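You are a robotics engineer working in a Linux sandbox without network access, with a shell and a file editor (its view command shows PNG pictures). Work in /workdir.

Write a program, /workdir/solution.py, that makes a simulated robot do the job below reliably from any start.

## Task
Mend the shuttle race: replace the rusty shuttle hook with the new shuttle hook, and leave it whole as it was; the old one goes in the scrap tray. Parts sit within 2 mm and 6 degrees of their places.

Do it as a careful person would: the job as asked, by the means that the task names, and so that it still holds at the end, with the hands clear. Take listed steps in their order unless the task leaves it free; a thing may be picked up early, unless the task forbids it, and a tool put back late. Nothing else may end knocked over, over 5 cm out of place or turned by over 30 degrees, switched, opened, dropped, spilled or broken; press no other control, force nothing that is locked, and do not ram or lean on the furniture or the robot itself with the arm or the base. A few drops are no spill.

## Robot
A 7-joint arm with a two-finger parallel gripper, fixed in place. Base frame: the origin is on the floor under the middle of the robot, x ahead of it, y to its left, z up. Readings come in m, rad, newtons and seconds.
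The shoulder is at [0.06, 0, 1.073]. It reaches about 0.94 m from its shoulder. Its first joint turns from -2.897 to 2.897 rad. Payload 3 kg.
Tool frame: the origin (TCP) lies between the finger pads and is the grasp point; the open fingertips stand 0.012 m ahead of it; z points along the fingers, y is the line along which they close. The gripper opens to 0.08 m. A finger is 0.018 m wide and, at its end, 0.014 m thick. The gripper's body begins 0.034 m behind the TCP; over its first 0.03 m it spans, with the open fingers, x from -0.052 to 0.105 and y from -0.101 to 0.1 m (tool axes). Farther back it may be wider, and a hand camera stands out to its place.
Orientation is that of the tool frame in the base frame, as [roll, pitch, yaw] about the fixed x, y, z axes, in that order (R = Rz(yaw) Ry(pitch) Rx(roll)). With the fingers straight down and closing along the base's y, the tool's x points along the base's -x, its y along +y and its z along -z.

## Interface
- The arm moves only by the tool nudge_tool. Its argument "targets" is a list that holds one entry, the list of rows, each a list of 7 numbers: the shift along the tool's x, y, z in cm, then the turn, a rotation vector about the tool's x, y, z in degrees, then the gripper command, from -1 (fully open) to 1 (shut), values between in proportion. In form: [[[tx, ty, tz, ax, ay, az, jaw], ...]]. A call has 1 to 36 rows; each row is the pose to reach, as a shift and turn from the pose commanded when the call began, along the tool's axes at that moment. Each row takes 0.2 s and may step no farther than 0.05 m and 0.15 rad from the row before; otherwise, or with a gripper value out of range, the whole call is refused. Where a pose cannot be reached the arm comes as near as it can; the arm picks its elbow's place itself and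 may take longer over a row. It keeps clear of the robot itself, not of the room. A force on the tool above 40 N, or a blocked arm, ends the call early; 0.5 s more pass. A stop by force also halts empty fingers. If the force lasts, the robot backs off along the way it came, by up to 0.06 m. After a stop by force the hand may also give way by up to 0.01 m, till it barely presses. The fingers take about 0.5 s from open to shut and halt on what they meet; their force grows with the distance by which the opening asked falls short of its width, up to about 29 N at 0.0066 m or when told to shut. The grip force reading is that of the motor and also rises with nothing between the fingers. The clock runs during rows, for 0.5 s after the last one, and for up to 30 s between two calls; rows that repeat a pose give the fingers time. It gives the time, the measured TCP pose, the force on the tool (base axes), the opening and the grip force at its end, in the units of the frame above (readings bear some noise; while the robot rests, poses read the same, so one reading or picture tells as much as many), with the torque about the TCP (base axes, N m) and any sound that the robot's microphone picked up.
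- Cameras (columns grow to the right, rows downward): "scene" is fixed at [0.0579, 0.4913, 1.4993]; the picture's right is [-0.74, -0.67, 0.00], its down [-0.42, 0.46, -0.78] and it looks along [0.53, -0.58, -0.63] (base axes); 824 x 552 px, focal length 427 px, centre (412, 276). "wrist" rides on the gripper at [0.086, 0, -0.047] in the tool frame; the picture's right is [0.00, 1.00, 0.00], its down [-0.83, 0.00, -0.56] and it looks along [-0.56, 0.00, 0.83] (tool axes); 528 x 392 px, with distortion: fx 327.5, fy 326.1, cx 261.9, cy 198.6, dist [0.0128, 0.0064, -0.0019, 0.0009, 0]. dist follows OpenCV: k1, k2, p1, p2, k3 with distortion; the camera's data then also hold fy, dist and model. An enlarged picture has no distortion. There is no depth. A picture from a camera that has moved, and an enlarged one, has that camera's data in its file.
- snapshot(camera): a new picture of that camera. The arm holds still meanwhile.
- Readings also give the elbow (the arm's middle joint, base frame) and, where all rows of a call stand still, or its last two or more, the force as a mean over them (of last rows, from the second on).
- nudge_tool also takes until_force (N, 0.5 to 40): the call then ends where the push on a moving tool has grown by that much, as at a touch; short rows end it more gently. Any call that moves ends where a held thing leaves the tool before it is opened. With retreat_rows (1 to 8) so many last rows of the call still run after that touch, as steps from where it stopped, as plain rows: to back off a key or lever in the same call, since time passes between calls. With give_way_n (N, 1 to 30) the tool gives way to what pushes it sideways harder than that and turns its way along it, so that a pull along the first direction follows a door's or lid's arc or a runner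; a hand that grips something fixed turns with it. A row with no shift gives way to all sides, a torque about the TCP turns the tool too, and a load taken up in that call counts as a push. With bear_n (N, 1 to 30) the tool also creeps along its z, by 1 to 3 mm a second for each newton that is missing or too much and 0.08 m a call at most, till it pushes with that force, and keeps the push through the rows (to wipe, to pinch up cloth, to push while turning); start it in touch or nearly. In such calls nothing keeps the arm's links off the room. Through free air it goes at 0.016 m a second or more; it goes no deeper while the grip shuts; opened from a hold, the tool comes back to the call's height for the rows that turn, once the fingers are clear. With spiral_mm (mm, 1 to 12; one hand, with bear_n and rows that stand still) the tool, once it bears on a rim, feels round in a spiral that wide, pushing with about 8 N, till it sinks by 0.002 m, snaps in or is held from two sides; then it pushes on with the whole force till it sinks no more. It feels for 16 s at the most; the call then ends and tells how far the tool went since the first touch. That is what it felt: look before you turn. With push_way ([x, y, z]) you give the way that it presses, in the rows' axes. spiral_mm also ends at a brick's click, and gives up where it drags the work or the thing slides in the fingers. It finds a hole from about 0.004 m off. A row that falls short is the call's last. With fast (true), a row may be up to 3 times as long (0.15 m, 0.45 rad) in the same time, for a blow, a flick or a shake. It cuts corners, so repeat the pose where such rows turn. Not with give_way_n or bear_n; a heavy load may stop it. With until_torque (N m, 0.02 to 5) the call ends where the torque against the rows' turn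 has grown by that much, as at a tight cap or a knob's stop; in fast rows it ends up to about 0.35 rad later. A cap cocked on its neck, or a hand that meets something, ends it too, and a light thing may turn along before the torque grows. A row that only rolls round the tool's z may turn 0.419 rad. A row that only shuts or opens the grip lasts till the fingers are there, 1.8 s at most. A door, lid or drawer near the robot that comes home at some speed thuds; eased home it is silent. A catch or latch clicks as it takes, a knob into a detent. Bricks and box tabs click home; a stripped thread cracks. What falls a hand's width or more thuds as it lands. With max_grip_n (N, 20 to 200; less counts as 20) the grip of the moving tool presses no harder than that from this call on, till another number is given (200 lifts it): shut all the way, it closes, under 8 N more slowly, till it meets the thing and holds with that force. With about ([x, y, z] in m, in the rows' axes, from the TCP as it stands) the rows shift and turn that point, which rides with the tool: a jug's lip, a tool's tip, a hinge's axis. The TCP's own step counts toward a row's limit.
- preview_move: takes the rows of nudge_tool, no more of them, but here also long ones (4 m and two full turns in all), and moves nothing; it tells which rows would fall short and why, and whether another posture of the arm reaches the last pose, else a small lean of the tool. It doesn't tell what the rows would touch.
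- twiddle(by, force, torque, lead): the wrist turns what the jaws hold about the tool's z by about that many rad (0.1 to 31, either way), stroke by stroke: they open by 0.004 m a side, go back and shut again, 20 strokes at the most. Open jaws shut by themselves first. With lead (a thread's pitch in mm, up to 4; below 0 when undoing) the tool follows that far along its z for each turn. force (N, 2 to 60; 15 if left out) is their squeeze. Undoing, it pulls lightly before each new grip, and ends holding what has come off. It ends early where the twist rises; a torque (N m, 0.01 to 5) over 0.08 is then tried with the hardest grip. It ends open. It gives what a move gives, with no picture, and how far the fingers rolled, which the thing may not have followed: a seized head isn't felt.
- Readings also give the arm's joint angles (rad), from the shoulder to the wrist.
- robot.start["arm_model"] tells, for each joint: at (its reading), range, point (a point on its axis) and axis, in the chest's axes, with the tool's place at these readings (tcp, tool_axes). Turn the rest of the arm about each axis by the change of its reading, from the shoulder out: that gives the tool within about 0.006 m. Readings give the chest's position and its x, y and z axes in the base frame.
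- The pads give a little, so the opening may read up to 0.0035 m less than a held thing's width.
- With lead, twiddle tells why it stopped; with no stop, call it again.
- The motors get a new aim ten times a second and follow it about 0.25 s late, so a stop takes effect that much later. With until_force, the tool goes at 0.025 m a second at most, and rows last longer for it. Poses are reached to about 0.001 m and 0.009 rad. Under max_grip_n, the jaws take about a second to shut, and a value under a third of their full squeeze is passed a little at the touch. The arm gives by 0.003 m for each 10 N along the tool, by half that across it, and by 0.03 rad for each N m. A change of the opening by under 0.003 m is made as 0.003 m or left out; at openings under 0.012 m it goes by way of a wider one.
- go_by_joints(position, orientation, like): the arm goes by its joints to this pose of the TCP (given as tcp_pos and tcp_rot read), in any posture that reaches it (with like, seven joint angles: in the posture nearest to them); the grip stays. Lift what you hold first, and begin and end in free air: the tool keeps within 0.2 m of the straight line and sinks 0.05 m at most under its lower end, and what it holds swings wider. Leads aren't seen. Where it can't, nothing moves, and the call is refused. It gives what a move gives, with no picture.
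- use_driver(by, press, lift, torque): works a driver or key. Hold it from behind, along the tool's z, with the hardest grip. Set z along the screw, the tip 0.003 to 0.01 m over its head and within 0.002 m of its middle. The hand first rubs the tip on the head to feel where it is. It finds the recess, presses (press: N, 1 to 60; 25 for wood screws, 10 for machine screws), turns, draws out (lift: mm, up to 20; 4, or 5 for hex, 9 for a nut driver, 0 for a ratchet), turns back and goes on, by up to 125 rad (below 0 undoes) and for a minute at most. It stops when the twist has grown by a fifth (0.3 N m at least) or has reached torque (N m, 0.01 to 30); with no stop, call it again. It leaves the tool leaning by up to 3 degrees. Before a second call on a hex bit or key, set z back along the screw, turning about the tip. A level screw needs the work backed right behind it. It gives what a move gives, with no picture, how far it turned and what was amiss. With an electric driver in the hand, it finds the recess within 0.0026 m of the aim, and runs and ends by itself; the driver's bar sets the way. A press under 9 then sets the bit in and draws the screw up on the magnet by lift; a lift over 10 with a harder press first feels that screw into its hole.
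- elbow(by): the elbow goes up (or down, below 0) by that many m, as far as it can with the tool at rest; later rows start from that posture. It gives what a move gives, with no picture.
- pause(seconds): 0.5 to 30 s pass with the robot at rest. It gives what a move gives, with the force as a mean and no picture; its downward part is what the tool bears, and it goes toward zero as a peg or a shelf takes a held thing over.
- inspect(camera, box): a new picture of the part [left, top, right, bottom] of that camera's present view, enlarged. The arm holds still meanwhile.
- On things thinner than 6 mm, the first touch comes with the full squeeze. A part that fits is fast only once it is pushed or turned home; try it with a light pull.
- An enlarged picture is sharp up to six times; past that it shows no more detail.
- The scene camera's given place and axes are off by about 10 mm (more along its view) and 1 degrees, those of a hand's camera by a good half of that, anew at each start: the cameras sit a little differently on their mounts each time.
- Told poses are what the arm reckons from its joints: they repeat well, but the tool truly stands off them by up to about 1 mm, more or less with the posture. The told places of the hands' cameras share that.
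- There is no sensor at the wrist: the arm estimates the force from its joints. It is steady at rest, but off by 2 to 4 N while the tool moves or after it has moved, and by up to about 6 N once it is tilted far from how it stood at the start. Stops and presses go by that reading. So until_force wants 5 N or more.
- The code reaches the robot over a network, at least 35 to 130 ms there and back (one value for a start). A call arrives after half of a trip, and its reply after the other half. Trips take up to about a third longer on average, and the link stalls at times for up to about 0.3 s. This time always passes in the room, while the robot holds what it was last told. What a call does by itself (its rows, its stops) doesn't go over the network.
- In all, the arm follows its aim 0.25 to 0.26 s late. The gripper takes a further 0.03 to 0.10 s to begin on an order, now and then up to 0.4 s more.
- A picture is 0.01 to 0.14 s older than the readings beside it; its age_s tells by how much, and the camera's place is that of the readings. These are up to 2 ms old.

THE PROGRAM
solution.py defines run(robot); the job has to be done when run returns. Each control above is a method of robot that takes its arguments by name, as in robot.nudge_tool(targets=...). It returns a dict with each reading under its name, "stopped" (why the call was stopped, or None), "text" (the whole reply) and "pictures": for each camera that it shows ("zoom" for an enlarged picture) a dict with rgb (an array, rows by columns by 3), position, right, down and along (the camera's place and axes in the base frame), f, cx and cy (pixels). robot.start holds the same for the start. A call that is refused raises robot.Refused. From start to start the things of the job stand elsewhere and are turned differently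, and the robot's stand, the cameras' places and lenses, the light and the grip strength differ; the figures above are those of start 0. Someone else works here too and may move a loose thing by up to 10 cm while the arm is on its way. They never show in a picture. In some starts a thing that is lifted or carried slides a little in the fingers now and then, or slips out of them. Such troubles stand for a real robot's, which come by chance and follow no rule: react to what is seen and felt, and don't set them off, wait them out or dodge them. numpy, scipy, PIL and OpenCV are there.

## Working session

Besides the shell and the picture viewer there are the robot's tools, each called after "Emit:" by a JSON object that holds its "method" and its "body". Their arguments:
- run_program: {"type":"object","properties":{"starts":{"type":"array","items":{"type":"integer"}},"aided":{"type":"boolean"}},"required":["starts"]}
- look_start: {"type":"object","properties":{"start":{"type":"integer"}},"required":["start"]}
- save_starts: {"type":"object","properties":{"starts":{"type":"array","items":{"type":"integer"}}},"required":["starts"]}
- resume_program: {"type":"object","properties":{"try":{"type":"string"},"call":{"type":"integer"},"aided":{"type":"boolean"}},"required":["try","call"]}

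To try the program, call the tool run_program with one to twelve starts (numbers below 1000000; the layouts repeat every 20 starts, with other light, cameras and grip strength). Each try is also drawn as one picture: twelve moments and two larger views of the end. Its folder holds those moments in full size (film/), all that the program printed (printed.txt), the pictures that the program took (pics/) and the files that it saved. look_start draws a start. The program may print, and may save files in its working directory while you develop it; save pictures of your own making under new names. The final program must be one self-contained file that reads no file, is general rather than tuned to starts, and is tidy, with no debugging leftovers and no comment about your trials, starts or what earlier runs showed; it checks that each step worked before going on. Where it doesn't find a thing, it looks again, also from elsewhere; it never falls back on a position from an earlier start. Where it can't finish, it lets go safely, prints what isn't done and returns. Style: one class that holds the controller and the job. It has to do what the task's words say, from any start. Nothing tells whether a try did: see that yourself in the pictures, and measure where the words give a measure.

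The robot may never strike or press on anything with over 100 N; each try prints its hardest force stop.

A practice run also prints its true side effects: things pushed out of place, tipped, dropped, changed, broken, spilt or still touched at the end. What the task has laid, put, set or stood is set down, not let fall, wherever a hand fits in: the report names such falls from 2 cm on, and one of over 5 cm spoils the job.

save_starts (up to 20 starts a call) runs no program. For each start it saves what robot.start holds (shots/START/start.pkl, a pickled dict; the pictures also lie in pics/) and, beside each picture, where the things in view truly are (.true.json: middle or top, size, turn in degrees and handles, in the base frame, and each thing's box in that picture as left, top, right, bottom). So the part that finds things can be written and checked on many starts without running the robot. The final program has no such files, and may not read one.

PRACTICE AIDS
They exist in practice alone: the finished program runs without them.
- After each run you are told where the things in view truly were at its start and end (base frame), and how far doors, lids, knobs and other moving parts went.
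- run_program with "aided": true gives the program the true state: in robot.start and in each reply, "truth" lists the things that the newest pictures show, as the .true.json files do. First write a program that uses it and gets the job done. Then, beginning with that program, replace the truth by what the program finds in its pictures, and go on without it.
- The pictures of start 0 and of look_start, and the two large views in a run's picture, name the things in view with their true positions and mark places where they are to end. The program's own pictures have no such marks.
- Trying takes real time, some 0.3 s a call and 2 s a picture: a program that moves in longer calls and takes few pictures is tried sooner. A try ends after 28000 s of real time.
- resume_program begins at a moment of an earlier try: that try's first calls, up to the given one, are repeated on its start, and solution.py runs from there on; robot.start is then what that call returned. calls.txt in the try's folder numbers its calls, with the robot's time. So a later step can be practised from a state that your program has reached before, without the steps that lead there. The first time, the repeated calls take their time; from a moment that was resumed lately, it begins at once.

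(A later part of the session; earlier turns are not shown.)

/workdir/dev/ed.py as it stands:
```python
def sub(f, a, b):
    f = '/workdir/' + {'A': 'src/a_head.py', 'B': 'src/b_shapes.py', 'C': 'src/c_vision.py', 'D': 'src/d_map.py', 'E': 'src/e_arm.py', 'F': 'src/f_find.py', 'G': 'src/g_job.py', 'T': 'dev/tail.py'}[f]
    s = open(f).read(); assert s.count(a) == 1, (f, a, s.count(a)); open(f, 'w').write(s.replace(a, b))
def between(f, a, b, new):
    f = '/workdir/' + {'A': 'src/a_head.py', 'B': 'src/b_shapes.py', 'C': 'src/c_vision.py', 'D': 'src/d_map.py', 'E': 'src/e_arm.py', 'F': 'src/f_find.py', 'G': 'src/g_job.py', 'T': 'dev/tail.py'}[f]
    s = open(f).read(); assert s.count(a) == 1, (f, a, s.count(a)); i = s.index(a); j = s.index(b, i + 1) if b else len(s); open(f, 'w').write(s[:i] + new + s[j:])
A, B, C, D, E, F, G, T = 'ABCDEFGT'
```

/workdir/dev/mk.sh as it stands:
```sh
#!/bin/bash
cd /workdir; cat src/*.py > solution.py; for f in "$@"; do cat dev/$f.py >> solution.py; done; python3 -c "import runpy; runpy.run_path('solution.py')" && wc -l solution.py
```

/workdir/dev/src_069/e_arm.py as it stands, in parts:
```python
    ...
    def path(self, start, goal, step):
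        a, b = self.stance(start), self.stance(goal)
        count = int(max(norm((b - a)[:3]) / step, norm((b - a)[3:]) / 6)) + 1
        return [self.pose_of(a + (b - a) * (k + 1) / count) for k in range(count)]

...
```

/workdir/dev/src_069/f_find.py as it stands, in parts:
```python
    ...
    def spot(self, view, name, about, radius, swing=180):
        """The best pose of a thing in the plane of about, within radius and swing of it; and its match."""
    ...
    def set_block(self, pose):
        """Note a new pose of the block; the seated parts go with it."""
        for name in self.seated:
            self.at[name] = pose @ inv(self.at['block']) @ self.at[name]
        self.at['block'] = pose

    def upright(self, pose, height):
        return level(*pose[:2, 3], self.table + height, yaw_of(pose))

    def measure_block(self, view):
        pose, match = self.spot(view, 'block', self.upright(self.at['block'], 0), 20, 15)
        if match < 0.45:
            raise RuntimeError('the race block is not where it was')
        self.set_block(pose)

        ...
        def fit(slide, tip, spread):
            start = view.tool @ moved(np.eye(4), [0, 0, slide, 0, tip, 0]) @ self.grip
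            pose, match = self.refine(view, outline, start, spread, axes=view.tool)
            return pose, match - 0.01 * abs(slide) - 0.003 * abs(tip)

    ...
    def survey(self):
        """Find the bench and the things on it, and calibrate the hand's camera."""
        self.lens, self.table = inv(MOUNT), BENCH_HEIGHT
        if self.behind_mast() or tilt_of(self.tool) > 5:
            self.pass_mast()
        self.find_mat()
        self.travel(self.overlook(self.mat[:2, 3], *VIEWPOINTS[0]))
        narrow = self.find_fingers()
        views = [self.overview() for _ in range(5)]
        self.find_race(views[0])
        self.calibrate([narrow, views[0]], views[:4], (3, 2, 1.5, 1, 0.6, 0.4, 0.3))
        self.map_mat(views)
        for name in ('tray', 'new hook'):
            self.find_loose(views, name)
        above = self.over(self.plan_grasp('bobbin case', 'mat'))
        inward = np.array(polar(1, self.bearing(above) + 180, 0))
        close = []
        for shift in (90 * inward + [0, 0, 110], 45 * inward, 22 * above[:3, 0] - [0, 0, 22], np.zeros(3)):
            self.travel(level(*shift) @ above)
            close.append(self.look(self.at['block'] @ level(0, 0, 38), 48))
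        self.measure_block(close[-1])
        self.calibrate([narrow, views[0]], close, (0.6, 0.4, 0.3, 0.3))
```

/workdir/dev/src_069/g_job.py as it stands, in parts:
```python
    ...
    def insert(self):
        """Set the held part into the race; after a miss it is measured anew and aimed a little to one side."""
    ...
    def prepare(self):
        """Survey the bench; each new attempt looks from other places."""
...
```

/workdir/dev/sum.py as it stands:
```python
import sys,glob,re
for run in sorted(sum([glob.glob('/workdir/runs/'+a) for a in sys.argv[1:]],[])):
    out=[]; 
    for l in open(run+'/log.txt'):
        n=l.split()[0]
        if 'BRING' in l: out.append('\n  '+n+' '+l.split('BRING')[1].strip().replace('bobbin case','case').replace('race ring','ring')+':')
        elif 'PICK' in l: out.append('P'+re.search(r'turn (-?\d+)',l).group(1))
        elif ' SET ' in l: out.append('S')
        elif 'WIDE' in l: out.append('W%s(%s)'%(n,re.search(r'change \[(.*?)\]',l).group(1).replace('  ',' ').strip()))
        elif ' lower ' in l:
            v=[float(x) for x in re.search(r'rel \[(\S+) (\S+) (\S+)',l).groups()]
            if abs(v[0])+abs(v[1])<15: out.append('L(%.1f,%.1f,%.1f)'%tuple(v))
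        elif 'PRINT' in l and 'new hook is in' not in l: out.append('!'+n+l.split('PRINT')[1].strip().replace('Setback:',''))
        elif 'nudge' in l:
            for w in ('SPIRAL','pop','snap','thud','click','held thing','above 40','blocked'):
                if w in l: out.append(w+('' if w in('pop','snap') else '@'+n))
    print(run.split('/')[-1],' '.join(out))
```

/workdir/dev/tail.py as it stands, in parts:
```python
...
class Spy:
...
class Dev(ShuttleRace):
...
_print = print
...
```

Emit:
{"method": "run_program", "body": {"starts": [5024,5025,5026,5027,5028,5029,5030,5031,5032,5033,5034,5035], "aided": false}}

```text
start 5024: the program ran to its end; ended at 243 s after 187 calls; force stops 0; side effects: none; picture: runs/069_start5024/film.png
truly, at the start (base frame, m): race block middle [0.165, 0.789, 0.804], turned 111.0 degrees; new shuttle hook middle [0.219, 0.667, 0.784], turned -26.0 degrees; race ring middle [0.165, 0.789, 0.816], turned 111.0 degrees; bobbin case middle [0.153, 0.785, 0.823], turned 111.0 degrees; rusty shuttle hook middle [0.161, 0.787, 0.82], turned 111.0 degrees; race scrap top [0.11, 0.633, 0.781], turned 90.0 degrees
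truly, at the end (base frame, m): race block middle [0.165, 0.789, 0.804], turned 111.0 degrees; new shuttle hook middle [0.161, 0.788, 0.82], turned 112.0 degrees; race ring middle [0.165, 0.789, 0.816], turned 111.0 degrees; bobbin case middle [0.153, 0.785, 0.823], turned 111.0 degrees; rusty shuttle hook middle [0.106, 0.625, 0.788], turned 113.0 degrees; race scrap top [0.11, 0.633, 0.781], turned 90.0 degrees; scrap tray middle [0.11, 0.633, 0.787], turned 90.0 degrees; thread spool middle [-0.006, 0.666, 0.809], turned -88.0 degrees; thread spool middle [-0.006, 0.714, 0.809], turned -136.0 degrees; thread spool middle [-0.006, 0.762, 0.809], turned 18.0 degrees; thread spool middle [-0.054, 0.618, 0.809], turned -9.0 degrees; thread spool middle [-0.054, 0.666, 0.809], turned -171.0 degrees; thread spool middle [-0.054, 0.714, 0.809], turned -127.0 degrees; spool rack middle [-0.03, 0.69, 0.798], turned -90.0 degrees; thread spool middle [-0.054, 0.762, 0.809], turned 135.0 degrees; tailor's chalk middle [-0.019, 0.88, 0.778], turned -70.0 degrees
The new hook is in, the race is whole again and the rusty hook lies in the scrap tray.
calls 187 pics 49 robot s 243 real s 292

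start 5025: the program ran to its end; ended at 296 s after 227 calls; force stops 0; side effects: none; picture: runs/069_start5025/film.png
truly, at the start (base frame, m): race block middle [0.105, 0.801, 0.804], turned 96.0 degrees; new shuttle hook middle [0.064, 0.67, 0.784], turned 61.0 degrees; race ring middle [0.105, 0.801, 0.816], turned 96.0 degrees; bobbin case middle [0.092, 0.8, 0.823], turned 96.0 degrees; rusty shuttle hook middle [0.101, 0.801, 0.82], turned 96.0 degrees; race scrap top [0.101, 0.567, 0.781], turned -170.0 degrees; scrap tray middle [0.101, 0.567, 0.787], turned -170.0 degrees; thread spool middle [-0.104, 0.568, 0.809], turned -9.0 degrees; thread spool middle [-0.056, 0.616, 0.809], turned -88.0 degrees; thread spool middle [-0.104, 0.616, 0.809], turned -171.0 degrees; thread spool middle [-0.056, 0.664, 0.809], turned -136.0 degrees; lid middle [-0.22, 0.565, 0.844], turned -90.0 degrees; thread spool middle [-0.104, 0.664, 0.809], turned -127.0 degrees; spool rack middle [-0.08, 0.64, 0.798], turned -90.0 degrees; thread spool middle [-0.056, 0.712, 0.809], turned 18.0 degrees; small jar middle [-0.22, 0.565, 0.811], turned -90.0 degrees
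truly, at the end (base frame, m): race block middle [0.105, 0.801, 0.804], turned 96.0 degrees; new shuttle hook middle [0.101, 0.8, 0.82], turned 99.0 degrees; race ring middle [0.105, 0.801, 0.816], turned 95.0 degrees; bobbin case middle [0.092, 0.8, 0.823], turned 93.0 degrees; rusty shuttle hook middle [0.096, 0.567, 0.788], turned 95.0 degrees; race scrap top [0.101, 0.567, 0.781], turned -170.0 degrees; scrap tray middle [0.101, 0.567, 0.787], turned -170.0 degrees; thread spool middle [-0.056, 0.616, 0.809], turned -88.0 degrees; thread spool middle [-0.056, 0.664, 0.809], turned -136.0 degrees; thread spool middle [-0.104, 0.568, 0.809], turned -9.0 degrees; thread spool middle [-0.104, 0.616, 0.809], turned -171.0 degrees; thread spool middle [-0.056, 0.712, 0.809], turned 18.0 degrees; thread spool middle [-0.104, 0.664, 0.809], turned -127.0 degrees; spool rack middle [-0.08, 0.64, 0.798], turned -90.0 degrees; thread spool middle [-0.104, 0.712, 0.809], turned 135.0 degrees; lid middle [-0.22, 0.565, 0.844], turned -90.0 degrees
Setback: the race block is not where it was.
The new hook is in, the race is whole again and the rusty hook lies in the scrap tray.
calls 227 pics 65 robot s 296 real s 348

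start 5026: the program ran to its end; ended at 231 s after 191 calls; force stops 0; side effects: none; picture: runs/069_start5026/film.png
truly, at the start (base frame, m): race block middle [0.006, 0.767, 0.804], turned 100.0 degrees; new shuttle hook middle [0.09, 0.544, 0.784], turned 151.0 degrees; race ring middle [0.006, 0.767, 0.816], turned 100.0 degrees; bobbin case middle [-0.006, 0.765, 0.823], turned 100.0 degrees; race scrap top [-0.006, 0.612, 0.781], turned 123.0 degrees; thread spool middle [-0.204, 0.568, 0.809], turned -9.0 degrees; thread spool middle [-0.156, 0.616, 0.809], turned -88.0 degrees; thread spool middle [-0.204, 0.616, 0.809], turned -171.0 degrees; lid middle [-0.32, 0.565, 0.844], turned -90.0 degrees; scrap tray middle [-0.006, 0.612, 0.787], turned 123.0 degrees; thread spool middle [-0.156, 0.664, 0.809], turned -136.0 degrees; thread spool middle [-0.204, 0.664, 0.809], turned -127.0 degrees; spool rack middle [-0.18, 0.64, 0.798], turned -90.0 degrees; small jar middle [-0.32, 0.565, 0.811], turned -90.0 degrees; thread spool middle [-0.156, 0.712, 0.809], turned 18.0 degrees; thread spool middle [-0.204, 0.712, 0.809], turned 135.0 degrees
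truly, at the end (base frame, m): race block middle [0.006, 0.767, 0.804], turned 100.0 degrees; new shuttle hook middle [0.002, 0.767, 0.82], turned 101.0 degrees; race ring middle [0.006, 0.767, 0.816], turned 104.0 degrees; bobbin case middle [-0.006, 0.765, 0.823], turned 99.0 degrees; rusty shuttle hook middle [-0.011, 0.61, 0.788], turned 101.0 degrees; race scrap top [-0.006, 0.612, 0.781], turned 123.0 degrees; scrap tray middle [-0.006, 0.612, 0.787], turned 123.0 degrees; thread spool middle [-0.156, 0.616, 0.809], turned -88.0 degrees; thread spool middle [-0.156, 0.664, 0.809], turned -136.0 degrees; thread spool middle [-0.204, 0.568, 0.809], turned -9.0 degrees; thread spool middle [-0.204, 0.616, 0.809], turned -171.0 degrees; thread spool middle [-0.156, 0.712, 0.809], turned 18.0 degrees; thread spool middle [-0.204, 0.664, 0.809], turned -127.0 degrees; spool rack middle [-0.18, 0.64, 0.798], turned -90.0 degrees; thread spool middle [-0.204, 0.712, 0.809], turned 135.0 degrees; lid middle [-0.32, 0.565, 0.844], turned -90.0 degrees
The new hook is in, the race is whole again and the rusty hook lies in the scrap tray.
calls 191 pics 50 robot s 231 real s 272

start 5027: the program ran to its end; ended at 243 s after 190 calls; force stops 0; side effects: none; picture: runs/069_start5027/film.png
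truly, at the start (base frame, m): race block middle [0.192, 0.776, 0.804], turned 86.0 degrees; new shuttle hook middle [0.281, 0.676, 0.784], turned -54.0 degrees; race ring middle [0.192, 0.776, 0.816], turned 86.0 degrees; bobbin case middle [0.179, 0.777, 0.823], turned 86.0 degrees; rusty shuttle hook middle [0.188, 0.776, 0.82], turned 86.0 degrees; race scrap top [0.177, 0.651, 0.781], turned 158.0 degrees; lid middle [-0.12, 0.615, 0.844], turned -90.0 degrees; small jar middle [-0.12, 0.615, 0.811], turned -90.0 degrees; thread spool middle [-0.004, 0.618, 0.809], turned -9.0 degrees; thread spool middle [-0.004, 0.666, 0.809], turned -171.0 degrees; thread spool middle [0.044, 0.666, 0.809], turned -88.0 degrees; button middle [-0.094, 0.687, 0.777], turned -87.0 degrees; button middle [-0.13, 0.688, 0.777], turned -40.0 degrees; thread spool middle [-0.004, 0.714, 0.809], turned -127.0 degrees; spool rack middle [0.02, 0.69, 0.798], turned -90.0 degrees; thread spool middle [0.044, 0.714, 0.809], turned -136.0 degrees
truly, at the end (base frame, m): race block middle [0.192, 0.776, 0.804], turned 86.0 degrees; new shuttle hook middle [0.187, 0.776, 0.82], turned 87.0 degrees; race ring middle [0.192, 0.776, 0.816], turned 83.0 degrees; bobbin case middle [0.179, 0.777, 0.823], turned 86.0 degrees; rusty shuttle hook middle [0.171, 0.651, 0.788], turned 76.0 degrees; race scrap top [0.177, 0.651, 0.781], turned 158.0 degrees; scrap tray middle [0.177, 0.651, 0.787], turned 158.0 degrees; thread spool middle [0.044, 0.666, 0.809], turned -88.0 degrees; thread spool middle [0.044, 0.714, 0.809], turned -136.0 degrees; thread spool middle [0.044, 0.762, 0.809], turned 18.0 degrees; thread spool middle [-0.004, 0.618, 0.809], turned -9.0 degrees; thread spool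 middle [-0.004, 0.666, 0.809], turned -171.0 degrees; thread spool middle [-0.004, 0.714, 0.809], turned -127.0 degrees; spool rack middle [0.02, 0.69, 0.798], turned -90.0 degrees; thread spool middle [-0.004, 0.762, 0.809], turned 135.0 degrees; tailor's chalk middle [0.031, 0.88, 0.778], turned -70.0 degrees
The new hook is in, the race is whole again and the rusty hook lies in the scrap tray.
calls 190 pics 49 robot s 242 real s 284

start 5028: the program ran to its end; ended at 285 s after 218 calls; force stops 0; side effects: none; picture: runs/069_start5028/film.png
truly, at the start (base frame, m): race block middle [0.595, 0.454, 0.804], turned 41.0 degrees; new shuttle hook middle [0.53, 0.348, 0.784], turned 120.0 degrees; race ring middle [0.595, 0.454, 0.816], turned 41.0 degrees; bobbin case middle [0.587, 0.464, 0.823], turned 41.0 degrees; race scrap top [0.464, 0.264, 0.781], turned 39.0 degrees; lid middle [0.209, 0.52, 0.844], turned -135.0 degrees; small jar middle [0.209, 0.52, 0.811], turned -135.0 degrees; thread spool middle [0.293, 0.44, 0.809], turned -54.0 degrees; button middle [0.253, 0.579, 0.777], turned -85.0 degrees; thread spool middle [0.327, 0.474, 0.809], turned 144.0 degrees; button middle [0.278, 0.552, 0.777], turned -132.0 degrees; button middle [0.278, 0.606, 0.777], turned -112.0 degrees; thread spool middle [0.361, 0.508, 0.809], turned -172.0 degrees; button middle [0.303, 0.575, 0.777], turned -121.0 degrees; thread spool middle [0.361, 0.44, 0.809], turned -133.0 degrees; button middle [0.304, 0.626, 0.777], turned -93.0 degrees
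truly, at the end (base frame, m): race block middle [0.595, 0.454, 0.804], turned 41.0 degrees; new shuttle hook middle [0.593, 0.457, 0.82], turned 42.0 degrees; race ring middle [0.595, 0.454, 0.816], turned 42.0 degrees; bobbin case middle [0.587, 0.464, 0.823], turned 41.0 degrees; rusty shuttle hook middle [0.46, 0.267, 0.788], turned 42.0 degrees; race scrap top [0.464, 0.264, 0.781], turned 39.0 degrees; scrap tray middle [0.464, 0.264, 0.787], turned 39.0 degrees; thread spool middle [0.361, 0.44, 0.809], turned -133.0 degrees; thread spool middle [0.395, 0.474, 0.809], turned 179.0 degrees; thread spool middle [0.293, 0.44, 0.809], turned -54.0 degrees; thread spool middle [0.327, 0.474, 0.809], turned 144.0 degrees; thread spool middle [0.429, 0.508, 0.809], turned -27.0 degrees; thread spool middle [0.361, 0.508, 0.809], turned -172.0 degrees; spool rack middle [0.361, 0.474, 0.798], turned -135.0 degrees; thread spool middle [0.395, 0.542, 0.809], turned 90.0 degrees; lid middle [0.209, 0.52, 0.844], turned -135.0 degrees
The new hook is in, the race is whole again and the rusty hook lies in the scrap tray.
calls 218 pics 55 robot s 285 real s 319

start 5029: the program ran to its end; ended at 254 s after 197 calls; force stops 0; side effects: none; picture: runs/069_start5029/film.png
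truly, at the start (base frame, m): race block middle [0.179, 0.781, 0.804], turned 111.0 degrees; new shuttle hook middle [0.213, 0.649, 0.784], turned 177.0 degrees; race ring middle [0.179, 0.781, 0.816], turned 111.0 degrees; bobbin case middle [0.168, 0.776, 0.823], turned 111.0 degrees; rusty shuttle hook middle [0.176, 0.779, 0.82], turned 111.0 degrees; race scrap top [0.11, 0.583, 0.781], turned 90.0 degrees; scrap tray middle [0.11, 0.583, 0.787], turned 90.0 degrees
truly, at the end (base frame, m): race block middle [0.179, 0.781, 0.804], turned 111.0 degrees; new shuttle hook middle [0.175, 0.779, 0.82], turned 113.0 degrees; race ring middle [0.179, 0.781, 0.816], turned 111.0 degrees; bobbin case middle [0.168, 0.777, 0.823], turned 110.0 degrees; rusty shuttle hook middle [0.105, 0.582, 0.788], turned 111.0 degrees; race scrap top [0.11, 0.583, 0.781], turned 90.0 degrees; scrap tray middle [0.11, 0.583, 0.787], turned 90.0 degrees; thread spool middle [-0.006, 0.616, 0.809], turned -88.0 degrees; thread spool middle [-0.006, 0.664, 0.809], turned -136.0 degrees; thread spool middle [-0.054, 0.568, 0.809], turned -9.0 degrees; thread spool middle [-0.006, 0.712, 0.809], turned 18.0 degrees; thread spool middle [-0.054, 0.616, 0.809], turned -171.0 degrees; thread spool middle [-0.054, 0.664, 0.809], turned -127.0 degrees; spool rack middle [-0.03, 0.64, 0.798], turned -90.0 degrees; thread spool middle [-0.054, 0.712, 0.809], turned 135.0 degrees; tailor's chalk middle [-0.019, 0.83, 0.778], turned -70.0 degrees
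The new hook is in, the race is whole again and the rusty hook lies in the scrap tray.
calls 197 pics 51 robot s 254 real s 303

start 5030: the program ran to its end; ended at 271 s after 214 calls; force stops 0; side effects: none; picture: runs/069_start5030/film.png
truly, at the start (base frame, m): race block middle [0.118, 0.777, 0.804], turned 128.0 degrees; new shuttle hook middle [0.16, 0.593, 0.784], turned -98.0 degrees; race ring middle [0.118, 0.777, 0.816], turned 128.0 degrees; bobbin case middle [0.108, 0.769, 0.823], turned 128.0 degrees; race scrap top [0.06, 0.583, 0.781], turned 90.0 degrees; lid middle [-0.22, 0.565, 0.844], turned -90.0 degrees; small jar middle [-0.22, 0.565, 0.811], turned -90.0 degrees; thread spool middle [-0.104, 0.568, 0.809], turned -9.0 degrees; thread spool middle [-0.104, 0.616, 0.809], turned -171.0 degrees; thread spool middle [-0.056, 0.616, 0.809], turned -88.0 degrees; button middle [-0.194, 0.637, 0.777], turned -87.0 degrees; thread spool middle [-0.104, 0.664, 0.809], turned -127.0 degrees; button middle [-0.23, 0.638, 0.777], turned -40.0 degrees
truly, at the end (base frame, m): race block middle [0.118, 0.777, 0.804], turned 128.0 degrees; new shuttle hook middle [0.115, 0.774, 0.82], turned 128.0 degrees; race ring middle [0.118, 0.777, 0.816], turned 128.0 degrees; bobbin case middle [0.108, 0.769, 0.823], turned 129.0 degrees; rusty shuttle hook middle [0.056, 0.577, 0.788], turned 128.0 degrees; race scrap top [0.06, 0.583, 0.781], turned 90.0 degrees; scrap tray middle [0.06, 0.583, 0.787], turned 90.0 degrees; thread spool middle [-0.056, 0.616, 0.809], turned -88.0 degrees; thread spool middle [-0.056, 0.664, 0.809], turned -136.0 degrees; thread spool middle [-0.056, 0.712, 0.809], turned 18.0 degrees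; thread spool middle [-0.104, 0.568, 0.809], turned -9.0 degrees; thread spool middle [-0.104, 0.616, 0.809], turned -171.0 degrees; thread spool middle [-0.104, 0.664, 0.809], turned -127.0 degrees; spool rack middle [-0.08, 0.64, 0.798], turned -90.0 degrees; thread spool middle [-0.104, 0.712, 0.809], turned 135.0 degrees; lid middle [-0.22, 0.565, 0.844], turned -90.0 degrees
The new hook is in, the race is whole again and the rusty hook lies in the scrap tray.
calls 214 pics 55 robot s 271 real s 314

start 5031: the program ran to its end; ended at 258 s after 208 calls; force stops 0; side effects: none; picture: runs/069_start5031/film.png
truly, at the start (base frame, m): race block middle [0.118, 0.701, 0.804], turned 93.0 degrees; new shuttle hook middle [0.253, 0.655, 0.784], turned -87.0 degrees; race ring middle [0.118, 0.701, 0.816], turned 93.0 degrees; bobbin case middle [0.106, 0.7, 0.823], turned 93.0 degrees; rusty shuttle hook middle [0.114, 0.7, 0.82], turned 93.0 degrees; race scrap top [0.151, 0.547, 0.781], turned -31.0 degrees; scrap tray middle [0.151, 0.547, 0.787], turned -31.0 degrees
truly, at the end (base frame, m): race block middle [0.118, 0.701, 0.804], turned 93.0 degrees; new shuttle hook middle [0.114, 0.7, 0.82], turned 94.0 degrees; race ring middle [0.118, 0.701, 0.816], turned 93.0 degrees; bobbin case middle [0.106, 0.7, 0.823], turned 93.0 degrees; rusty shuttle hook middle [0.146, 0.544, 0.788], turned 94.0 degrees; race scrap top [0.151, 0.547, 0.781], turned -31.0 degrees; scrap tray middle [0.151, 0.547, 0.787], turned -31.0 degrees; thread spool middle [-0.006, 0.566, 0.809], turned -88.0 degrees; thread spool middle [-0.006, 0.614, 0.809], turned -136.0 degrees; thread spool middle [-0.006, 0.662, 0.809], turned 18.0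 degrees; thread spool middle [-0.054, 0.566, 0.809], turned -171.0 degrees; thread spool middle [-0.054, 0.518, 0.809], turned -9.0 degrees; thread spool middle [-0.054, 0.614, 0.809], turned -127.0 degrees; spool rack middle [-0.03, 0.59, 0.798], turned -90.0 degrees; thread spool middle [-0.054, 0.662, 0.809], turned 135.0 degrees; tailor's chalk middle [-0.019, 0.78, 0.778], turned -70.0 degrees
The new hook is in, the race is whole again and the rusty hook lies in the scrap tray.
calls 208 pics 53 robot s 258 real s 311

start 5032: the program ran to its end; ended at 250 s after 193 calls; force stops 0; side effects: none; picture: runs/069_start5032/film.png
truly, at the start (base frame, m): race block middle [0.199, 0.78, 0.804], turned 82.0 degrees; new shuttle hook middle [0.212, 0.616, 0.784], turned 93.0 degrees; race ring middle [0.199, 0.78, 0.816], turned 82.0 degrees; bobbin case middle [0.187, 0.782, 0.823], turned 82.0 degrees; rusty shuttle hook middle [0.195, 0.78, 0.82], turned 82.0 degrees; race scrap top [0.09, 0.653, 0.781], turned -80.0 degrees; thread spool middle [-0.054, 0.568, 0.809], turned -9.0 degrees; thread spool middle [-0.006, 0.616, 0.809], turned -88.0 degrees; thread spool middle [-0.054, 0.616, 0.809], turned -171.0 degrees; lid middle [-0.17, 0.565, 0.844], turned -90.0 degrees; thread spool middle [-0.006, 0.664, 0.809], turned -136.0 degrees; thread spool middle [-0.054, 0.664, 0.809], turned -127.0 degrees; scrap tray middle [0.09, 0.653, 0.787], turned -80.0 degrees; spool rack middle [-0.03, 0.64, 0.798], turned -90.0 degrees; small jar middle [-0.17, 0.565, 0.811], turned -90.0 degrees; thread spool middle [-0.006, 0.712, 0.809], turned 18.0 degrees
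truly, at the end (base frame, m): race block middle [0.199, 0.78, 0.804], turned 82.0 degrees; new shuttle hook middle [0.195, 0.78, 0.82], turned 83.0 degrees; race ring middle [0.199, 0.78, 0.816], turned 82.0 degrees; bobbin case middle [0.187, 0.782, 0.823], turned 82.0 degrees; rusty shuttle hook middle [0.085, 0.65, 0.788], turned 82.0 degrees; race scrap top [0.09, 0.653, 0.781], turned -80.0 degrees; scrap tray middle [0.09, 0.653, 0.787], turned -80.0 degrees; thread spool middle [-0.006, 0.616, 0.809], turned -88.0 degrees; thread spool middle [-0.006, 0.664, 0.809], turned -136.0 degrees; thread spool middle [-0.006, 0.712, 0.809], turned 18.0 degrees; thread spool middle [-0.054, 0.568, 0.809], turned -9.0 degrees; thread spool middle [-0.054, 0.616, 0.809], turned -171.0 degrees; thread spool middle [-0.054, 0.664, 0.809], turned -127.0 degrees; spool rack middle [-0.03, 0.64, 0.798], turned -90.0 degrees; thread spool middle [-0.054, 0.712, 0.809], turned 135.0 degrees; lid middle [-0.17, 0.565, 0.844], turned -90.0 degrees
The new hook is in, the race is whole again and the rusty hook lies in the scrap tray.
calls 193 pics 51 robot s 250 real s 294

start 5033: the program ran to its end; ended at 266 s after 211 calls; force stops 0; side effects: none; picture: runs/069_start5033/film.png
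truly, at the start (base frame, m): race block middle [0.16, 0.791, 0.804], turned 117.0 degrees; new shuttle hook middle [0.214, 0.6, 0.784], turned 69.0 degrees; race ring middle [0.16, 0.791, 0.816], turned 117.0 degrees; bobbin case middle [0.149, 0.785, 0.823], turned 117.0 degrees; rusty shuttle hook middle [0.156, 0.789, 0.82], turned 117.0 degrees; race scrap top [0.121, 0.613, 0.781], turned 75.0 degrees; scrap tray middle [0.121, 0.613, 0.787], turned 75.0 degrees
truly, at the end (base frame, m): race block middle [0.16, 0.791, 0.804], turned 117.0 degrees; new shuttle hook middle [0.156, 0.789, 0.82], turned 119.0 degrees; race ring middle [0.16, 0.791, 0.816], turned 117.0 degrees; bobbin case middle [0.149, 0.785, 0.823], turned 119.0 degrees; rusty shuttle hook middle [0.115, 0.611, 0.788], turned 108.0 degrees; race scrap top [0.121, 0.613, 0.781], turned 75.0 degrees; scrap tray middle [0.121, 0.613, 0.787], turned 75.0 degrees; thread spool middle [-0.006, 0.616, 0.809], turned -88.0 degrees; thread spool middle [-0.006, 0.664, 0.809], turned -136.0 degrees; thread spool middle [-0.006, 0.712, 0.809], turned 18.0 degrees; thread spool middle [-0.054, 0.568, 0.809], turned -9.0 degrees; thread spool middle [-0.054, 0.616, 0.809], turned -171.0 degrees; thread spool middle [-0.054, 0.664, 0.809], turned -127.0 degrees; spool rack middle [-0.03, 0.64, 0.798], turned -90.0 degrees; thread spool middle [-0.054, 0.712, 0.809], turned 135.0 degrees; tailor's chalk middle [-0.019, 0.83, 0.778], turned -70.0 degrees
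The new hook is in, the race is whole again and the rusty hook lies in the scrap tray.
calls 211 pics 58 robot s 266 real s 312

start 5034: the program ran to its end; ended at 253 s after 209 calls; force stops 0; side effects: none; picture: runs/069_start5034/film.png
truly, at the start (base frame, m): race block middle [0.132, 0.75, 0.804], turned 76.0 degrees; new shuttle hook middle [0.176, 0.637, 0.784], turned 123.0 degrees; race ring middle [0.132, 0.75, 0.816], turned 76.0 degrees; bobbin case middle [0.12, 0.753, 0.823], turned 76.0 degrees; rusty shuttle hook middle [0.128, 0.751, 0.82], turned 76.0 degrees; race scrap top [0.044, 0.604, 0.781], turned -4.0 degrees; thread spool middle [-0.056, 0.566, 0.809], turned -88.0 degrees; thread spool middle [-0.056, 0.614, 0.809], turned -136.0 degrees; thread spool middle [-0.104, 0.566, 0.809], turned -171.0 degrees; thread spool middle [-0.104, 0.518, 0.809], turned -9.0 degrees; scrap tray middle [0.044, 0.604, 0.787], turned -4.0 degrees; thread spool middle [-0.056, 0.662, 0.809], turned 18.0 degrees; thread spool middle [-0.104, 0.614, 0.809], turned -127.0 degrees; spool rack middle [-0.08, 0.59, 0.798], turned -90.0 degrees; thread spool middle [-0.104, 0.662, 0.809], turned 135.0 degrees; button middle [-0.194, 0.587, 0.777], turned -87.0 degrees
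truly, at the end (base frame, m): race block middle [0.132, 0.75, 0.804], turned 76.0 degrees; new shuttle hook middle [0.128, 0.751, 0.82], turned 78.0 degrees; race ring middle [0.132, 0.75, 0.816], turned 75.0 degrees; bobbin case middle [0.12, 0.753, 0.823], turned 76.0 degrees; rusty shuttle hook middle [0.038, 0.604, 0.788], turned 76.0 degrees; race scrap top [0.044, 0.604, 0.781], turned -4.0 degrees; scrap tray middle [0.044, 0.604, 0.787], turned -4.0 degrees; thread spool middle [-0.056, 0.566, 0.809], turned -88.0 degrees; thread spool middle [-0.056, 0.614, 0.809], turned -136.0 degrees; thread spool middle [-0.104, 0.518, 0.809], turned -9.0 degrees; thread spool middle [-0.104, 0.566, 0.809], turned -171.0 degrees; thread spool middle [-0.056, 0.662, 0.809], turned 18.0 degrees; thread spool middle [-0.104, 0.614, 0.809], turned -127.0 degrees; spool rack middle [-0.08, 0.59, 0.798], turned -90.0 degrees; thread spool middle [-0.104, 0.662, 0.809], turned 135.0 degrees; lid middle [-0.22, 0.515, 0.844], turned -90.0 degrees
The new hook is in, the race is whole again and the rusty hook lies in the scrap tray.
calls 209 pics 51 robot s 253 real s 307

start 5035: the program ran to its end; ended at 256 s after 197 calls; force stops 0; side effects: none; picture: runs/069_start5035/film.png
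truly, at the start (base frame, m): race block middle [0.843, -0.1, 0.804], turned -2.0 degrees; new shuttle hook middle [0.718, -0.108, 0.784], turned -41.0 degrees; race ring middle [0.843, -0.1, 0.816], turned -2.0 degrees; bobbin case middle [0.843, -0.087, 0.823], turned -2.0 degrees; rusty shuttle hook middle [0.843, -0.096, 0.82], turned -2.0 degrees; race scrap top [0.683, -0.01, 0.781], turned 0.0 degrees; scrap tray middle [0.683, -0.01, 0.787], turned 0.0 degrees; thread spool middle [0.716, 0.106, 0.809], turned -178.0 degrees
truly, at the end (base frame, m): race block middle [0.843, -0.1, 0.804], turned -2.0 degrees; new shuttle hook middle [0.843, -0.096, 0.82], turned -2.0 degrees; race ring middle [0.843, -0.1, 0.816], turned -2.0 degrees; bobbin case middle [0.843, -0.087, 0.823], turned -2.0 degrees; rusty shuttle hook middle [0.68, -0.004, 0.788], turned -1.0 degrees; race scrap top [0.683, -0.01, 0.781], turned 0.0 degrees; scrap tray middle [0.683, -0.01, 0.787], turned 0.0 degrees; thread spool middle [0.716, 0.106, 0.809], turned -178.0 degrees; thread spool middle [0.764, 0.106, 0.809], turned 134.0 degrees; thread spool middle [0.668, 0.154, 0.809], turned -99.0 degrees; thread spool middle [0.716, 0.154, 0.809], turned 99.0 degrees; thread spool middle [0.812, 0.106, 0.809], turned -72.0 degrees; thread spool middle [0.764, 0.154, 0.809], turned 143.0 degrees; spool rack middle [0.74, 0.13, 0.798], turned 180.0 degrees; thread spool middle [0.812, 0.154, 0.809], turned 45.0 degrees; lid middle [0.665, 0.27, 0.844], turned -180.0 degrees
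The new hook is in, the race is whole again and the rusty hook lies in the scrap tray.
calls 197 pics 51 robot s 256 real s 305
```

```bash
cd /workdir; python3 dev/sum.py '069*' | grep -E 'start|!|SPIRAL|thud|above|blocked|P.* P'
```

```text
069_start5024 
069_start5025 !23 the race block is not where it was. 
  190 case race: P-12 L(0.0,-0.4,10.6) SPIRAL@208 L(0.1,-0.2,1.4) snap
069_start5026 
069_start5027 
069_start5028 
069_start5029 
069_start5030 
  105 new hook race: P-0 L(-0.3,-1.5,0.4) P-0 L(0.2,-0.6,0.1) 
069_start5031 
069_start5032 
069_start5033 
069_start5034 
069_start5035 
```

```bash
cd /workdir; cut -c1-170 runs/069_start5025/log.txt | grep -v -E '  look|nudge' | grep -v -E 'spot .* (40|55|15) \[' | awk '$1<=50' | grep -E 'CAL|PRINT|block 20|block 10' ; echo; cut -c1-200 runs/069_start5025/log.txt | grep -v '  look' | awk '$1>=200 && $1<=226'| cut -c1-175; echo;  cut -c1-170 runs/069_start5030/log.txt | grep -v -E '  look|nudge' | awk '$1>=112 && $1<=126'
```

```text
 15  13.4  spot 7 block 10 [103.0 800.9 780.1 y96.3 t0.0] m 0.64  
 15  13.4  spot 7 block 10 [104.2 816.0 765.2 y95.2 t0.0] m 0.45  
 15  13.4  spot 7 block 10 [101.5 788.1 794.8 y97.8 t0.0] m 0.52  
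 15  13.4  spot 7 block 10 [103.0 800.9 780.2 y96.3 t0.0] m 0.64 rel [-0.0 0.0 0.1 y-0.0 t0.0] 
 15  13.4  spot 9 block 10 [102.5 801.4 780.1 y96.1 t0.0] m 0.59 rel [0.5 0.5 0.0 y-0.2 t0.0] 
 15  13.4  spot 11 block 10 [103.0 801.5 780.2 y96.3 t0.0] m 0.62 rel [0.6 -0.0 0.1 y-0.0 t0.0] 
 15  13.4  spot 13 block 10 [103.0 802.6 780.2 y96.3 t0.0] m 0.65 rel [1.6 -0.2 0.1 y0.0 t0.0] 
 15  13.4  CAL [-3.3   5.53 11.26] [ 0.01 -0.17  0.35] f 0.01 [103.9 800.0 781.8 y95.9 t0.0] 
 23  27.2  spot 23 block 20 [108.1 798.0 781.5 y96.0 t0.0] m 0.32 rel [-2.4 -4.0 -0.3 y0.1 t0.1] 
 23  27.2 PRINT Setback: the race block is not where it was.
 38  44.0  spot 30 block 10 [104.0 803.5 780.1 y96.5 t0.0] m 0.64 rel [3.5 -0.5 -1.7 y0.6 t0.0] 
 38  44.0  spot 30 block 10 [102.5 811.1 765.1 y96.4 t0.0] m 0.44 rel [11.2 0.2 -16.7 y0.5 t0.0] 
 38  44.0  spot 30 block 10 [106.1 794.8 794.7 y96.6 t0.0] m 0.49 rel [-5.4 -1.7 12.9 y0.7 t0.0] 
 38  44.0  spot 30 block 10 [104.0 803.5 780.2 y96.5 t0.0] m 0.64 rel [-0.0 -0.0 0.1 y0.0 t0.0] 
 38  44.0  spot 32 block 10 [102.3 800.8 780.1 y96.4 t0.0] m 0.60 rel [-2.5 2.0 0.0 y-0.1 t0.0] 
 38  44.0  spot 34 block 10 [102.6 801.8 780.1 y96.5 t0.0] m 0.68 rel [-1.6 1.6 -0.0 y0.0 t0.0] 
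 38  44.0  spot 36 block 10 [102.7 799.7 780.2 y96.3 t0.0] m 0.60 rel [-3.6 1.8 0.0 y-0.2 t0.0] 
 38  44.0  CAL [-3.04  5.42 11.71] [-0.34 -0.21  0.16] f 0.01 [104.4 804.1 779.9 y96.1 t0.0] 
 46  63.4  spot 46 block 20 [105.5 800.2 778.6 y96.0 t0.0] m 0.61 rel [-4.0 -0.8 -1.4 y-0.2 t0.0] 
 46  63.4  spot 40 block 10 [103.7 798.9 778.1 y95.3 t0.0] m 0.62 rel [-1.1 2.0 -0.4 y-0.6 t0.0] 
 46  63.4  spot 42 block 10 [104.9 800.6 778.2 y96.0 t0.1] m 0.68 rel [0.4 0.6 -0.4 y0.1 t0.1] 
 46  63.4  spot 44 block 10 [106.1 800.5 778.7 y96.1 t0.2] m 0.67 rel [0.2 -0.6 0.1 y0.2 t0.1] 
 46  63.4  spot 46 block 10 [105.4 800.1 778.3 y96.0 t0.1] m 0.63 rel [-0.1 0.2 -0.3 y0.0 t0.1] 
 46  63.4  CAL [-3.6   5.57 10.7 ] [ 0.43 -0.11  0.52] f -0.05 [106.1 800.6 778.1 y95.8 t0.0] 
 48  65.8  spot 48 block 20 [106.2 799.6 778.3 y95.6 t0.1] m 0.69 rel [-1.0 -0.0 0.2 y-0.2 t0.1] 

200 261.0    nudge 1 [-0.    0.   -0.18  0.    0.    0.    1.  ]  -> [184.4 729.7 858.1] F [1.7, -0.9, -0.9] w 23.8  
201 262.8    nudge 6 [-86.05 -62.56  -0.76  -0.04  -0.09   1.65   1.  ]  -> [105.3 800.6 859.2] F [0.2, -0.7, 0.1] w 23.8  
202 262.8  hold 202  bobbin case grip [-0.05 -0.05 18.62] change [-0.14 -0.01 -0.11] [ 0.   -0.48 -1.21] m 0.65 [105.9 799.8 840.5 y96.9 t0.3] 
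202 262.8  spot 202 block 20 [106.1 799.2 777.8 y95.5 t0.1] m 0.75 rel [-0.6 -0.2 -0.2 y-0.1 t0.0] 
203 264.0    nudge 2 [ 0.46  0.93  8.72 -0.11  0.26  1.37  1.  ] feel -> [105.  799.7 850.1] F [0.4, -0.4, 0.2] w 23.8  
204 264.0  hold 204  bobbin case grip [-0.01 -0.07 18.56] change [ 0.04 -0.02 -0.06] [-0.   -0.22 -0.91] m 0.67 [105.2 798.8 831.8 y96.3 t0.5] 
205 264.8    nudge 1 [ 0.79 -0.07 -0.    0.    0.    0.    1.  ]  -> [105.9 799.8 850.1] F [-0.5, -0.6, -0.3] w 23.8  
206 264.8  hold 206  bobbin case grip [ 0.06 -0.05 18.5 ] change [ 0.07  0.02 -0.07] [-0.    0.02 -0.97] m 0.70 [106.4 799.1 831.6 y97.3 t0.5] 
207 267.0    nudge 12 [ 0.   -0.12 16.85  0.    0.    0.    1.  ] feel -> [105.9 800.1 844.8] F [0.6, 0.0, -1.3] w 23.8 stopped in row 8: the force on the tool changed by as m
207 267.0  lower bobbin case False rel [0.0 -0.4 10.6 y1.7 t0.4]
208 273.3    nudge 2 [0. 0. 0. 0. 0. 0. 1.] SPIRAL -> [105.4 801.2 836.5] F [-1.0, -4.5, 1.5] w 23.8 stopped in row 2: it sank and bears again, or is held from two sides;  
209 274.2    nudge 2 [ 0.01  0.02 -2.5   0.    0.    0.    1.  ]  -> [105.  801.2 836. ] F [0.3, -2.7, -1.8] w 23.8  
210 275.1    nudge 1 [ 0.53  1.11 -1.65  0.36  0.06  1.81  1.  ] feel -> [105.2 800.4 838.8] F [2.3, 0.0, -1.0] w 23.8  
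211 275.1  hold 211  bobbin case grip [ 0.13 -0.1  18.28] change [ 0.07 -0.05 -0.22] [-0.   -0.28 -0.12] m 0.62 [105.9 799.9 820.8 y95.9 t0.4] 
212 275.8    nudge 1 [0.23 0.47 0.   0.   0.   0.   1.  ]  -> [105.2 800.6 839.2] F [2.4, 0.0, -0.7] w 23.8  
213 275.8  hold 213  bobbin case grip [ 0.2  -0.07 18.16] change [ 0.07  0.03 -0.12] [-0.   -0.26 -0.56] m 0.62 [105.9 800.0 821.2 y96.5 t0.6] 
214 276.6    nudge 1 [0.21 0.52 0.   0.   0.   0.   1.  ]  -> [105.3 799.5 839.1] F [2.5, 0.7, -0.5] w 23.8  
215 276.6  hold 215  bobbin case grip [ 0.28 -0.08 18.02] change [ 0.07 -0.01 -0.14] [-0.   -0.3  -0.22] m 0.64 [106.2 798.9 821.4 y96.7 t0.9] 
216 278.4    nudge 4 [-0.03 -0.    4.5   0.    0.    0.    1.  ] feel -> [105.4 800.  835. ] F [0.1, 0.0, 1.4] w 23.8 stopped in row 4: the force on the tool changed by as muc
216 278.4  lower bobbin case False rel [0.1 -0.2 1.4 y1.2 t0.9]
217 279.7    nudge 2 [0. 0. 0. 0. 0. 0. 0.]  -> [105.4 800.  835. ] F [0.3, -0.5, 0.2] w 39.6  
218 281.2    nudge 5 [  0.4    0.03 -45.     0.    -0.    -0.     0.  ]  -> [105.6 799.7 880.2] F [0.5, -0.6, -0.9] w 39.6  
219 282.0    nudge 1 [-0.03 -0.19  0.61 -0.02 -0.52 -3.85  0.  ]  -> [104.8 800.2 879.3] F [0.6, -0.3, -1.0] w 39.6  
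220 282.0  spot 220 block 20 [105.8 799.2 777.8 y95.5 t0.1] m 0.73 rel [0.0 0.3 0.1 y0.0 t0.0] 
220 282.0  spot 220 bobbin case 20 [105.4 799.0 816.3 y92.8 t0.1] m 0.82 rel [-0.1 0.4 38.5 y-2.7 t0.0] 
221 284.0    nudge 2 [0.  0.  0.  0.  0.  0.  0.8]  -> [105.1 800.4 879.8] F [-0.3, -0.6, -0.2] w 7.3  
222 285.4    nudge 4 [-0.06  0.55 30.76  0.32  0.11  0.    0.8 ]  -> [105.7 799.1 849.6] F [0.2, 0.6, -0.9] w 7.3  
223 286.7    nudge 4 [-0.01  0.04  5.    0.    0.    0.    0.8 ] feel -> [105.5 799.3 844.2] F [1.0, -0.5, 0.2] w 7.3  
224 288.9    nudge 8 [0.  0.  0.  0.  0.  0.  0.8]  -> [105.6 800.6 842.7] F [0.6, -4.1, 29.3] w 8.8  snap
225 290.6    nudge 6 [ -0.09  -0.38 -30.     0.     0.     0.     0.8 ]  -> [105.4 797.6 851.8] F [1.0, -0.2, -0.9] w 7.3  
225 290.6 PRINT The new hook is in, the race is whole again and the rusty hook lies in the scrap tray.
226 291.9    nudge 3 [ -0.05   0.09 -26.08   0.     0.     0.     0.8 ]  -> [104.8 797.1 877.7] F [-0.1, -0.5, -1.4] w 7.3  

112 142.4  hold 112  new hook grip [-0.34  0.04 18.77] change [ 0.25  0.04 -0.33] [-0.   -0.01  1.02] m 0.81 [154.3 593.1 777.4 y-98.7 t0.0] 
117 155.3  hold 117  new hook grip [-0.34 -0.01 18.81] change [ 0.   -0.05  0.04] [ 0.    0.13 -0.04] m 0.74 [118.3 776.7 839.6 y128.3 t0.4] 
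117 155.3  spot 117 block 20 [118.3 776.3 777.1 y128.0 t0.1] m 0.81 rel [-0.6 0.6 -0.5 y-0.1 t0.1] 
119 157.0  hold 119  new hook grip [-0.37 -0.03 18.84] change [-0.03 -0.02  0.03] [ 0.    0.01 -0.11] m 0.73 [118.2 776.9 821.4 y128.3 t0.1] 
121 157.9  hold 121  new hook grip [-0.38 -0.03 18.85] change [-0.01 -0.    0.01] [ 0.   -0.   -0.04] m 0.72 [118.3 776.9 821.4 y128.3 t0.0] 
123 158.7  hold 123  new hook grip [-0.38 -0.04 18.85] change [ 0.   -0.01 -0.01] [0.   0.02 0.07] m 0.74 [119.3 776.7 821.0 y128.3 t0.1] 
124 160.6  lower new hook True rel [-0.3 -1.5 0.4 y0.3 t0.3]
```

```bash
cd /workdir; python3 - <<'E'
import sys; sys.path.insert(0,'dev')
from ed import *
sub(F,"""        self.measure_block(close[-1])
""","""        fits = [self.spot(close[-1], 'block', self.upright(self.at['block'], rise), 20, 15) for rise in range(-8, 9, 2)]
        self.set_block(max(fits, key=lambda fit: fit[1])[0])
""")
E
grep -h CAL runs/069*/log.txt runs/067*/log.txt | awk '{$1="";$2="";print}' | cut -c1-120
cat > dev/e20.py <<'E'

def run(robot):
    spy = Spy(robot); s = Dev(spy)
    try: s.prepare()
    except Exception: _print(traceback.format_exc()[-400:])
    _print([l.strip()[9:] for l in open('log.txt') if 'CAL' in l])
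E
dev/mk.sh tail e20
```

```text
  CAL [ 0.54 -2.56 -10.28] [ 0.91 0.34 -0.02] f 0.01 [164.9 784.8 776.0 y111.4 t0.0]
  CAL [ 1.35 -2.6 -9.19] [0.15 0.47 0.25] f 0.05 [165.7 788.4 777.3 y111.2 t0.1]
  CAL [-3.3 5.53 11.26] [ 0.01 -0.17 0.35] f 0.01 [103.9 800.0 781.8 y95.9 t0.0]
  CAL [-3.04 5.42 11.71] [-0.34 -0.21 0.16] f 0.01 [104.4 804.1 779.9 y96.1 t0.0]
  CAL [-3.6 5.57 10.7 ] [ 0.43 -0.11 0.52] f -0.05 [106.1 800.6 778.1 y95.8 t0.0]
  CAL [-5.32 -1.17 2.67] [ 0.1 -0.37 0.66] f 0.01 [6.4 765.3 778.7 y100.2 t0.0]
  CAL [-5.16 -1.42 2.84] [-0.06 -0.2 0.63] f 0.07 [7.3 767.3 777.7 y100.3 t0.1]
  CAL [ 2.6 -0.19 -5.27] [ 0.65 0.45 -0.23] f -0.00 [192.1 774.5 776.7 y85.6 t0.0]
  CAL [ 2.84 -0.56 -5.05] [ 0.45 0.63 -0.32] f 0.08 [192.8 775.9 776.7 y85.8 t0.1]
  CAL [-2.69 -3.85 -8.33] [-0.1 0.14 -0.03] f 0.00 [594.0 452.8 778.1 y41.3 t0.0]
  CAL [-2.62 -3.96 -8.24] [-0.17 0.2 -0.07] f 0.02 [595.3 453.7 776.9 y41.5 t0.0]
  CAL [-1.56 -0.29 10.39] [-0.32 0.33 0.56] f -0.01 [178.1 781.0 777.7 y111.4 t0.0]
  CAL [-1.65 -0.27 10.12] [-0.15 0.27 0.47] f 0.06 [179.1 780.9 776.8 y111.4 t0.1]
  CAL [-1.91 2.95 -8.64] [ 0.35 -0. 0.13] f 0.00 [117.7 772.7 776.9 y128.4 t0.0]
  CAL [-1.56 2.74 -8.23] [0.03 0.12 0.13] f 0.07 [117.8 776.1 777.4 y128.1 t0.1]
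  CAL [ 4.05 1.63 -11.2 ] [0.61 0.21 0.26] f 0.00 [119.0 697.9 776.7 y93.0 t0.0]
  CAL [ 4.52 1.27 -10.63] [0.21 0.4 0.22] f 0.06 [119.3 700.8 777.1 y93.3 t0.1]
  CAL [-7.2 0.44 2.96] [-0.54 -0.5 -0.58] f 0.00 [199.6 777.5 777.0 y82.1 t0.0]
  CAL [-7.06 0.23 3.15] [-0.69 -0.39 -0.65] f 0.03 [200.3 779.0 777.0 y82.0 t0.0]
  CAL [ 7.27 -1.07 -2.21] [-0.25 -0.16 -0.41] f 0.00 [159.6 788.6 779.7 y116.8 t0.0]
  CAL [ 7.23 -1.17 -2.4 ] [-0.16 -0.08 -0.38] f 0.08 [161.3 790.4 777.2 y116.6 t0.0]
  CAL [ 2.08 -0.22 -0.23] [ 0.6 -0.21 -0.28] f 0.00 [131.2 746.2 776.6 y75.7 t0.0]
  CAL [ 2.38 -0.45 0.2 ] [ 0.27 -0.11 -0.37] f 0.03 [131.6 748.8 776.8 y75.7 t0.1]
  CAL [3.96 0.06 5.96] [-0.1 -0.85 0.84] f -0.00 [841.4 -99.5 776.5 y-1.8 t0.0]
  CAL [4.1 0.05 6.15] [-0.26 -0.88 0.77] f 0.05 [842.7 -100.7 777.4 y-1.9 t0.0]
  CAL [ 4.13 -2.5 -2.23] [ 0.19 -0.14 0.07] f 0.00 [189.7 774.9 778.1 y85.8 t0.0] TRUE [192.0 776.0 777.0 y86.0 t0]
  CAL [ 4.13 -2.64 -2.27] [ 0.21 -0.07 0.04] f 0.04 [191.7 775.8 777.4 y85.9 t0.0] TRUE [192.0 776.0 777.0 y86.0 t0]
  CAL [-1.26 5.6 4.66] [0.26 0.81 0.33] f -0.01 [200.2 778.2 775.6 y81.9 t0.0] TRUE [199.0 780.0 777.0 y82.0 t0]
  CAL [-1.1 5.27 4.84] [0.11 0.97 0.21] f 0.01 [200.7 778.3 776.4 y81.9 t0.1] TRUE [199.0 780.0 777.0 y82.0 t0]
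1443 solution.py
```

Emit:
{"method": "run_program", "body": {"starts": [5025], "aided": true}}

```text
start 5025: the program ran to its end; ended at 26 s after 23 calls; force stops 0; side effects: none; picture: runs/070_start5025/film.png
truly, at the start (base frame, m): race block middle [0.105, 0.801, 0.804], turned 96.0 degrees; new shuttle hook middle [0.064, 0.67, 0.784], turned 61.0 degrees; race ring middle [0.105, 0.801, 0.816], turned 96.0 degrees; bobbin case middle [0.092, 0.8, 0.823], turned 96.0 degrees; rusty shuttle hook middle [0.101, 0.801, 0.82], turned 96.0 degrees; race scrap top [0.101, 0.567, 0.781], turned -170.0 degrees; scrap tray middle [0.101, 0.567, 0.787], turned -170.0 degrees; thread spool middle [-0.104, 0.568, 0.809], turned -9.0 degrees; thread spool middle [-0.056, 0.616, 0.809], turned -88.0 degrees; thread spool middle [-0.104, 0.616, 0.809], turned -171.0 degrees; thread spool middle [-0.056, 0.664, 0.809], turned -136.0 degrees; lid middle [-0.22, 0.565, 0.844], turned -90.0 degrees; thread spool middle [-0.104, 0.664, 0.809], turned -127.0 degrees; spool rack middle [-0.08, 0.64, 0.798], turned -90.0 degrees; thread spool middle [-0.056, 0.712, 0.809], turned 18.0 degrees; small jar middle [-0.22, 0.565, 0.811], turned -90.0 degrees
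truly, at the end (base frame, m): race block middle [0.105, 0.801, 0.804], turned 96.0 degrees; new shuttle hook middle [0.064, 0.67, 0.784], turned 61.0 degrees; race ring middle [0.105, 0.801, 0.816], turned 96.0 degrees; bobbin case middle [0.092, 0.8, 0.823], turned 96.0 degrees; rusty shuttle hook middle [0.101, 0.801, 0.82], turned 96.0 degrees; race scrap top [0.101, 0.567, 0.781], turned -170.0 degrees; thread spool middle [-0.056, 0.712, 0.809], turned 18.0 degrees; tailor's chalk middle [-0.069, 0.83, 0.778], turned -70.0 degrees; thread spool middle [-0.056, 0.664, 0.809], turned -136.0 degrees; thread spool middle [-0.104, 0.712, 0.809], turned 135.0 degrees; thread spool middle [-0.056, 0.616, 0.809], turned -88.0 degrees; scrap tray middle [0.101, 0.567, 0.787], turned -170.0 degrees; thread spool middle [-0.104, 0.664, 0.809], turned -127.0 degrees; spool rack middle [-0.08, 0.64, 0.798], turned -90.0 degrees; thread spool middle [-0.104, 0.616, 0.809], turned -171.0 degrees; button dish middle [-0.2, 0.81, 0.79], turned -90.0 degrees
[' CAL [-3.46  5.7  10.99] [ 0.22 -0.26  0.43] f -0.00 [104.9 800.4 779.2 y95.7 t0.0] TRUE [105.0 801.0 777.0 y96.0 t0]', ' CAL [-3.59  5.48 10.59] [ 0.47 -0.13  0.37] f 0.09 [105.8 800.4 778.1 y95.8 t0.1] TRUE [105.0 801.0 777.0 y96.0 t0]']
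```

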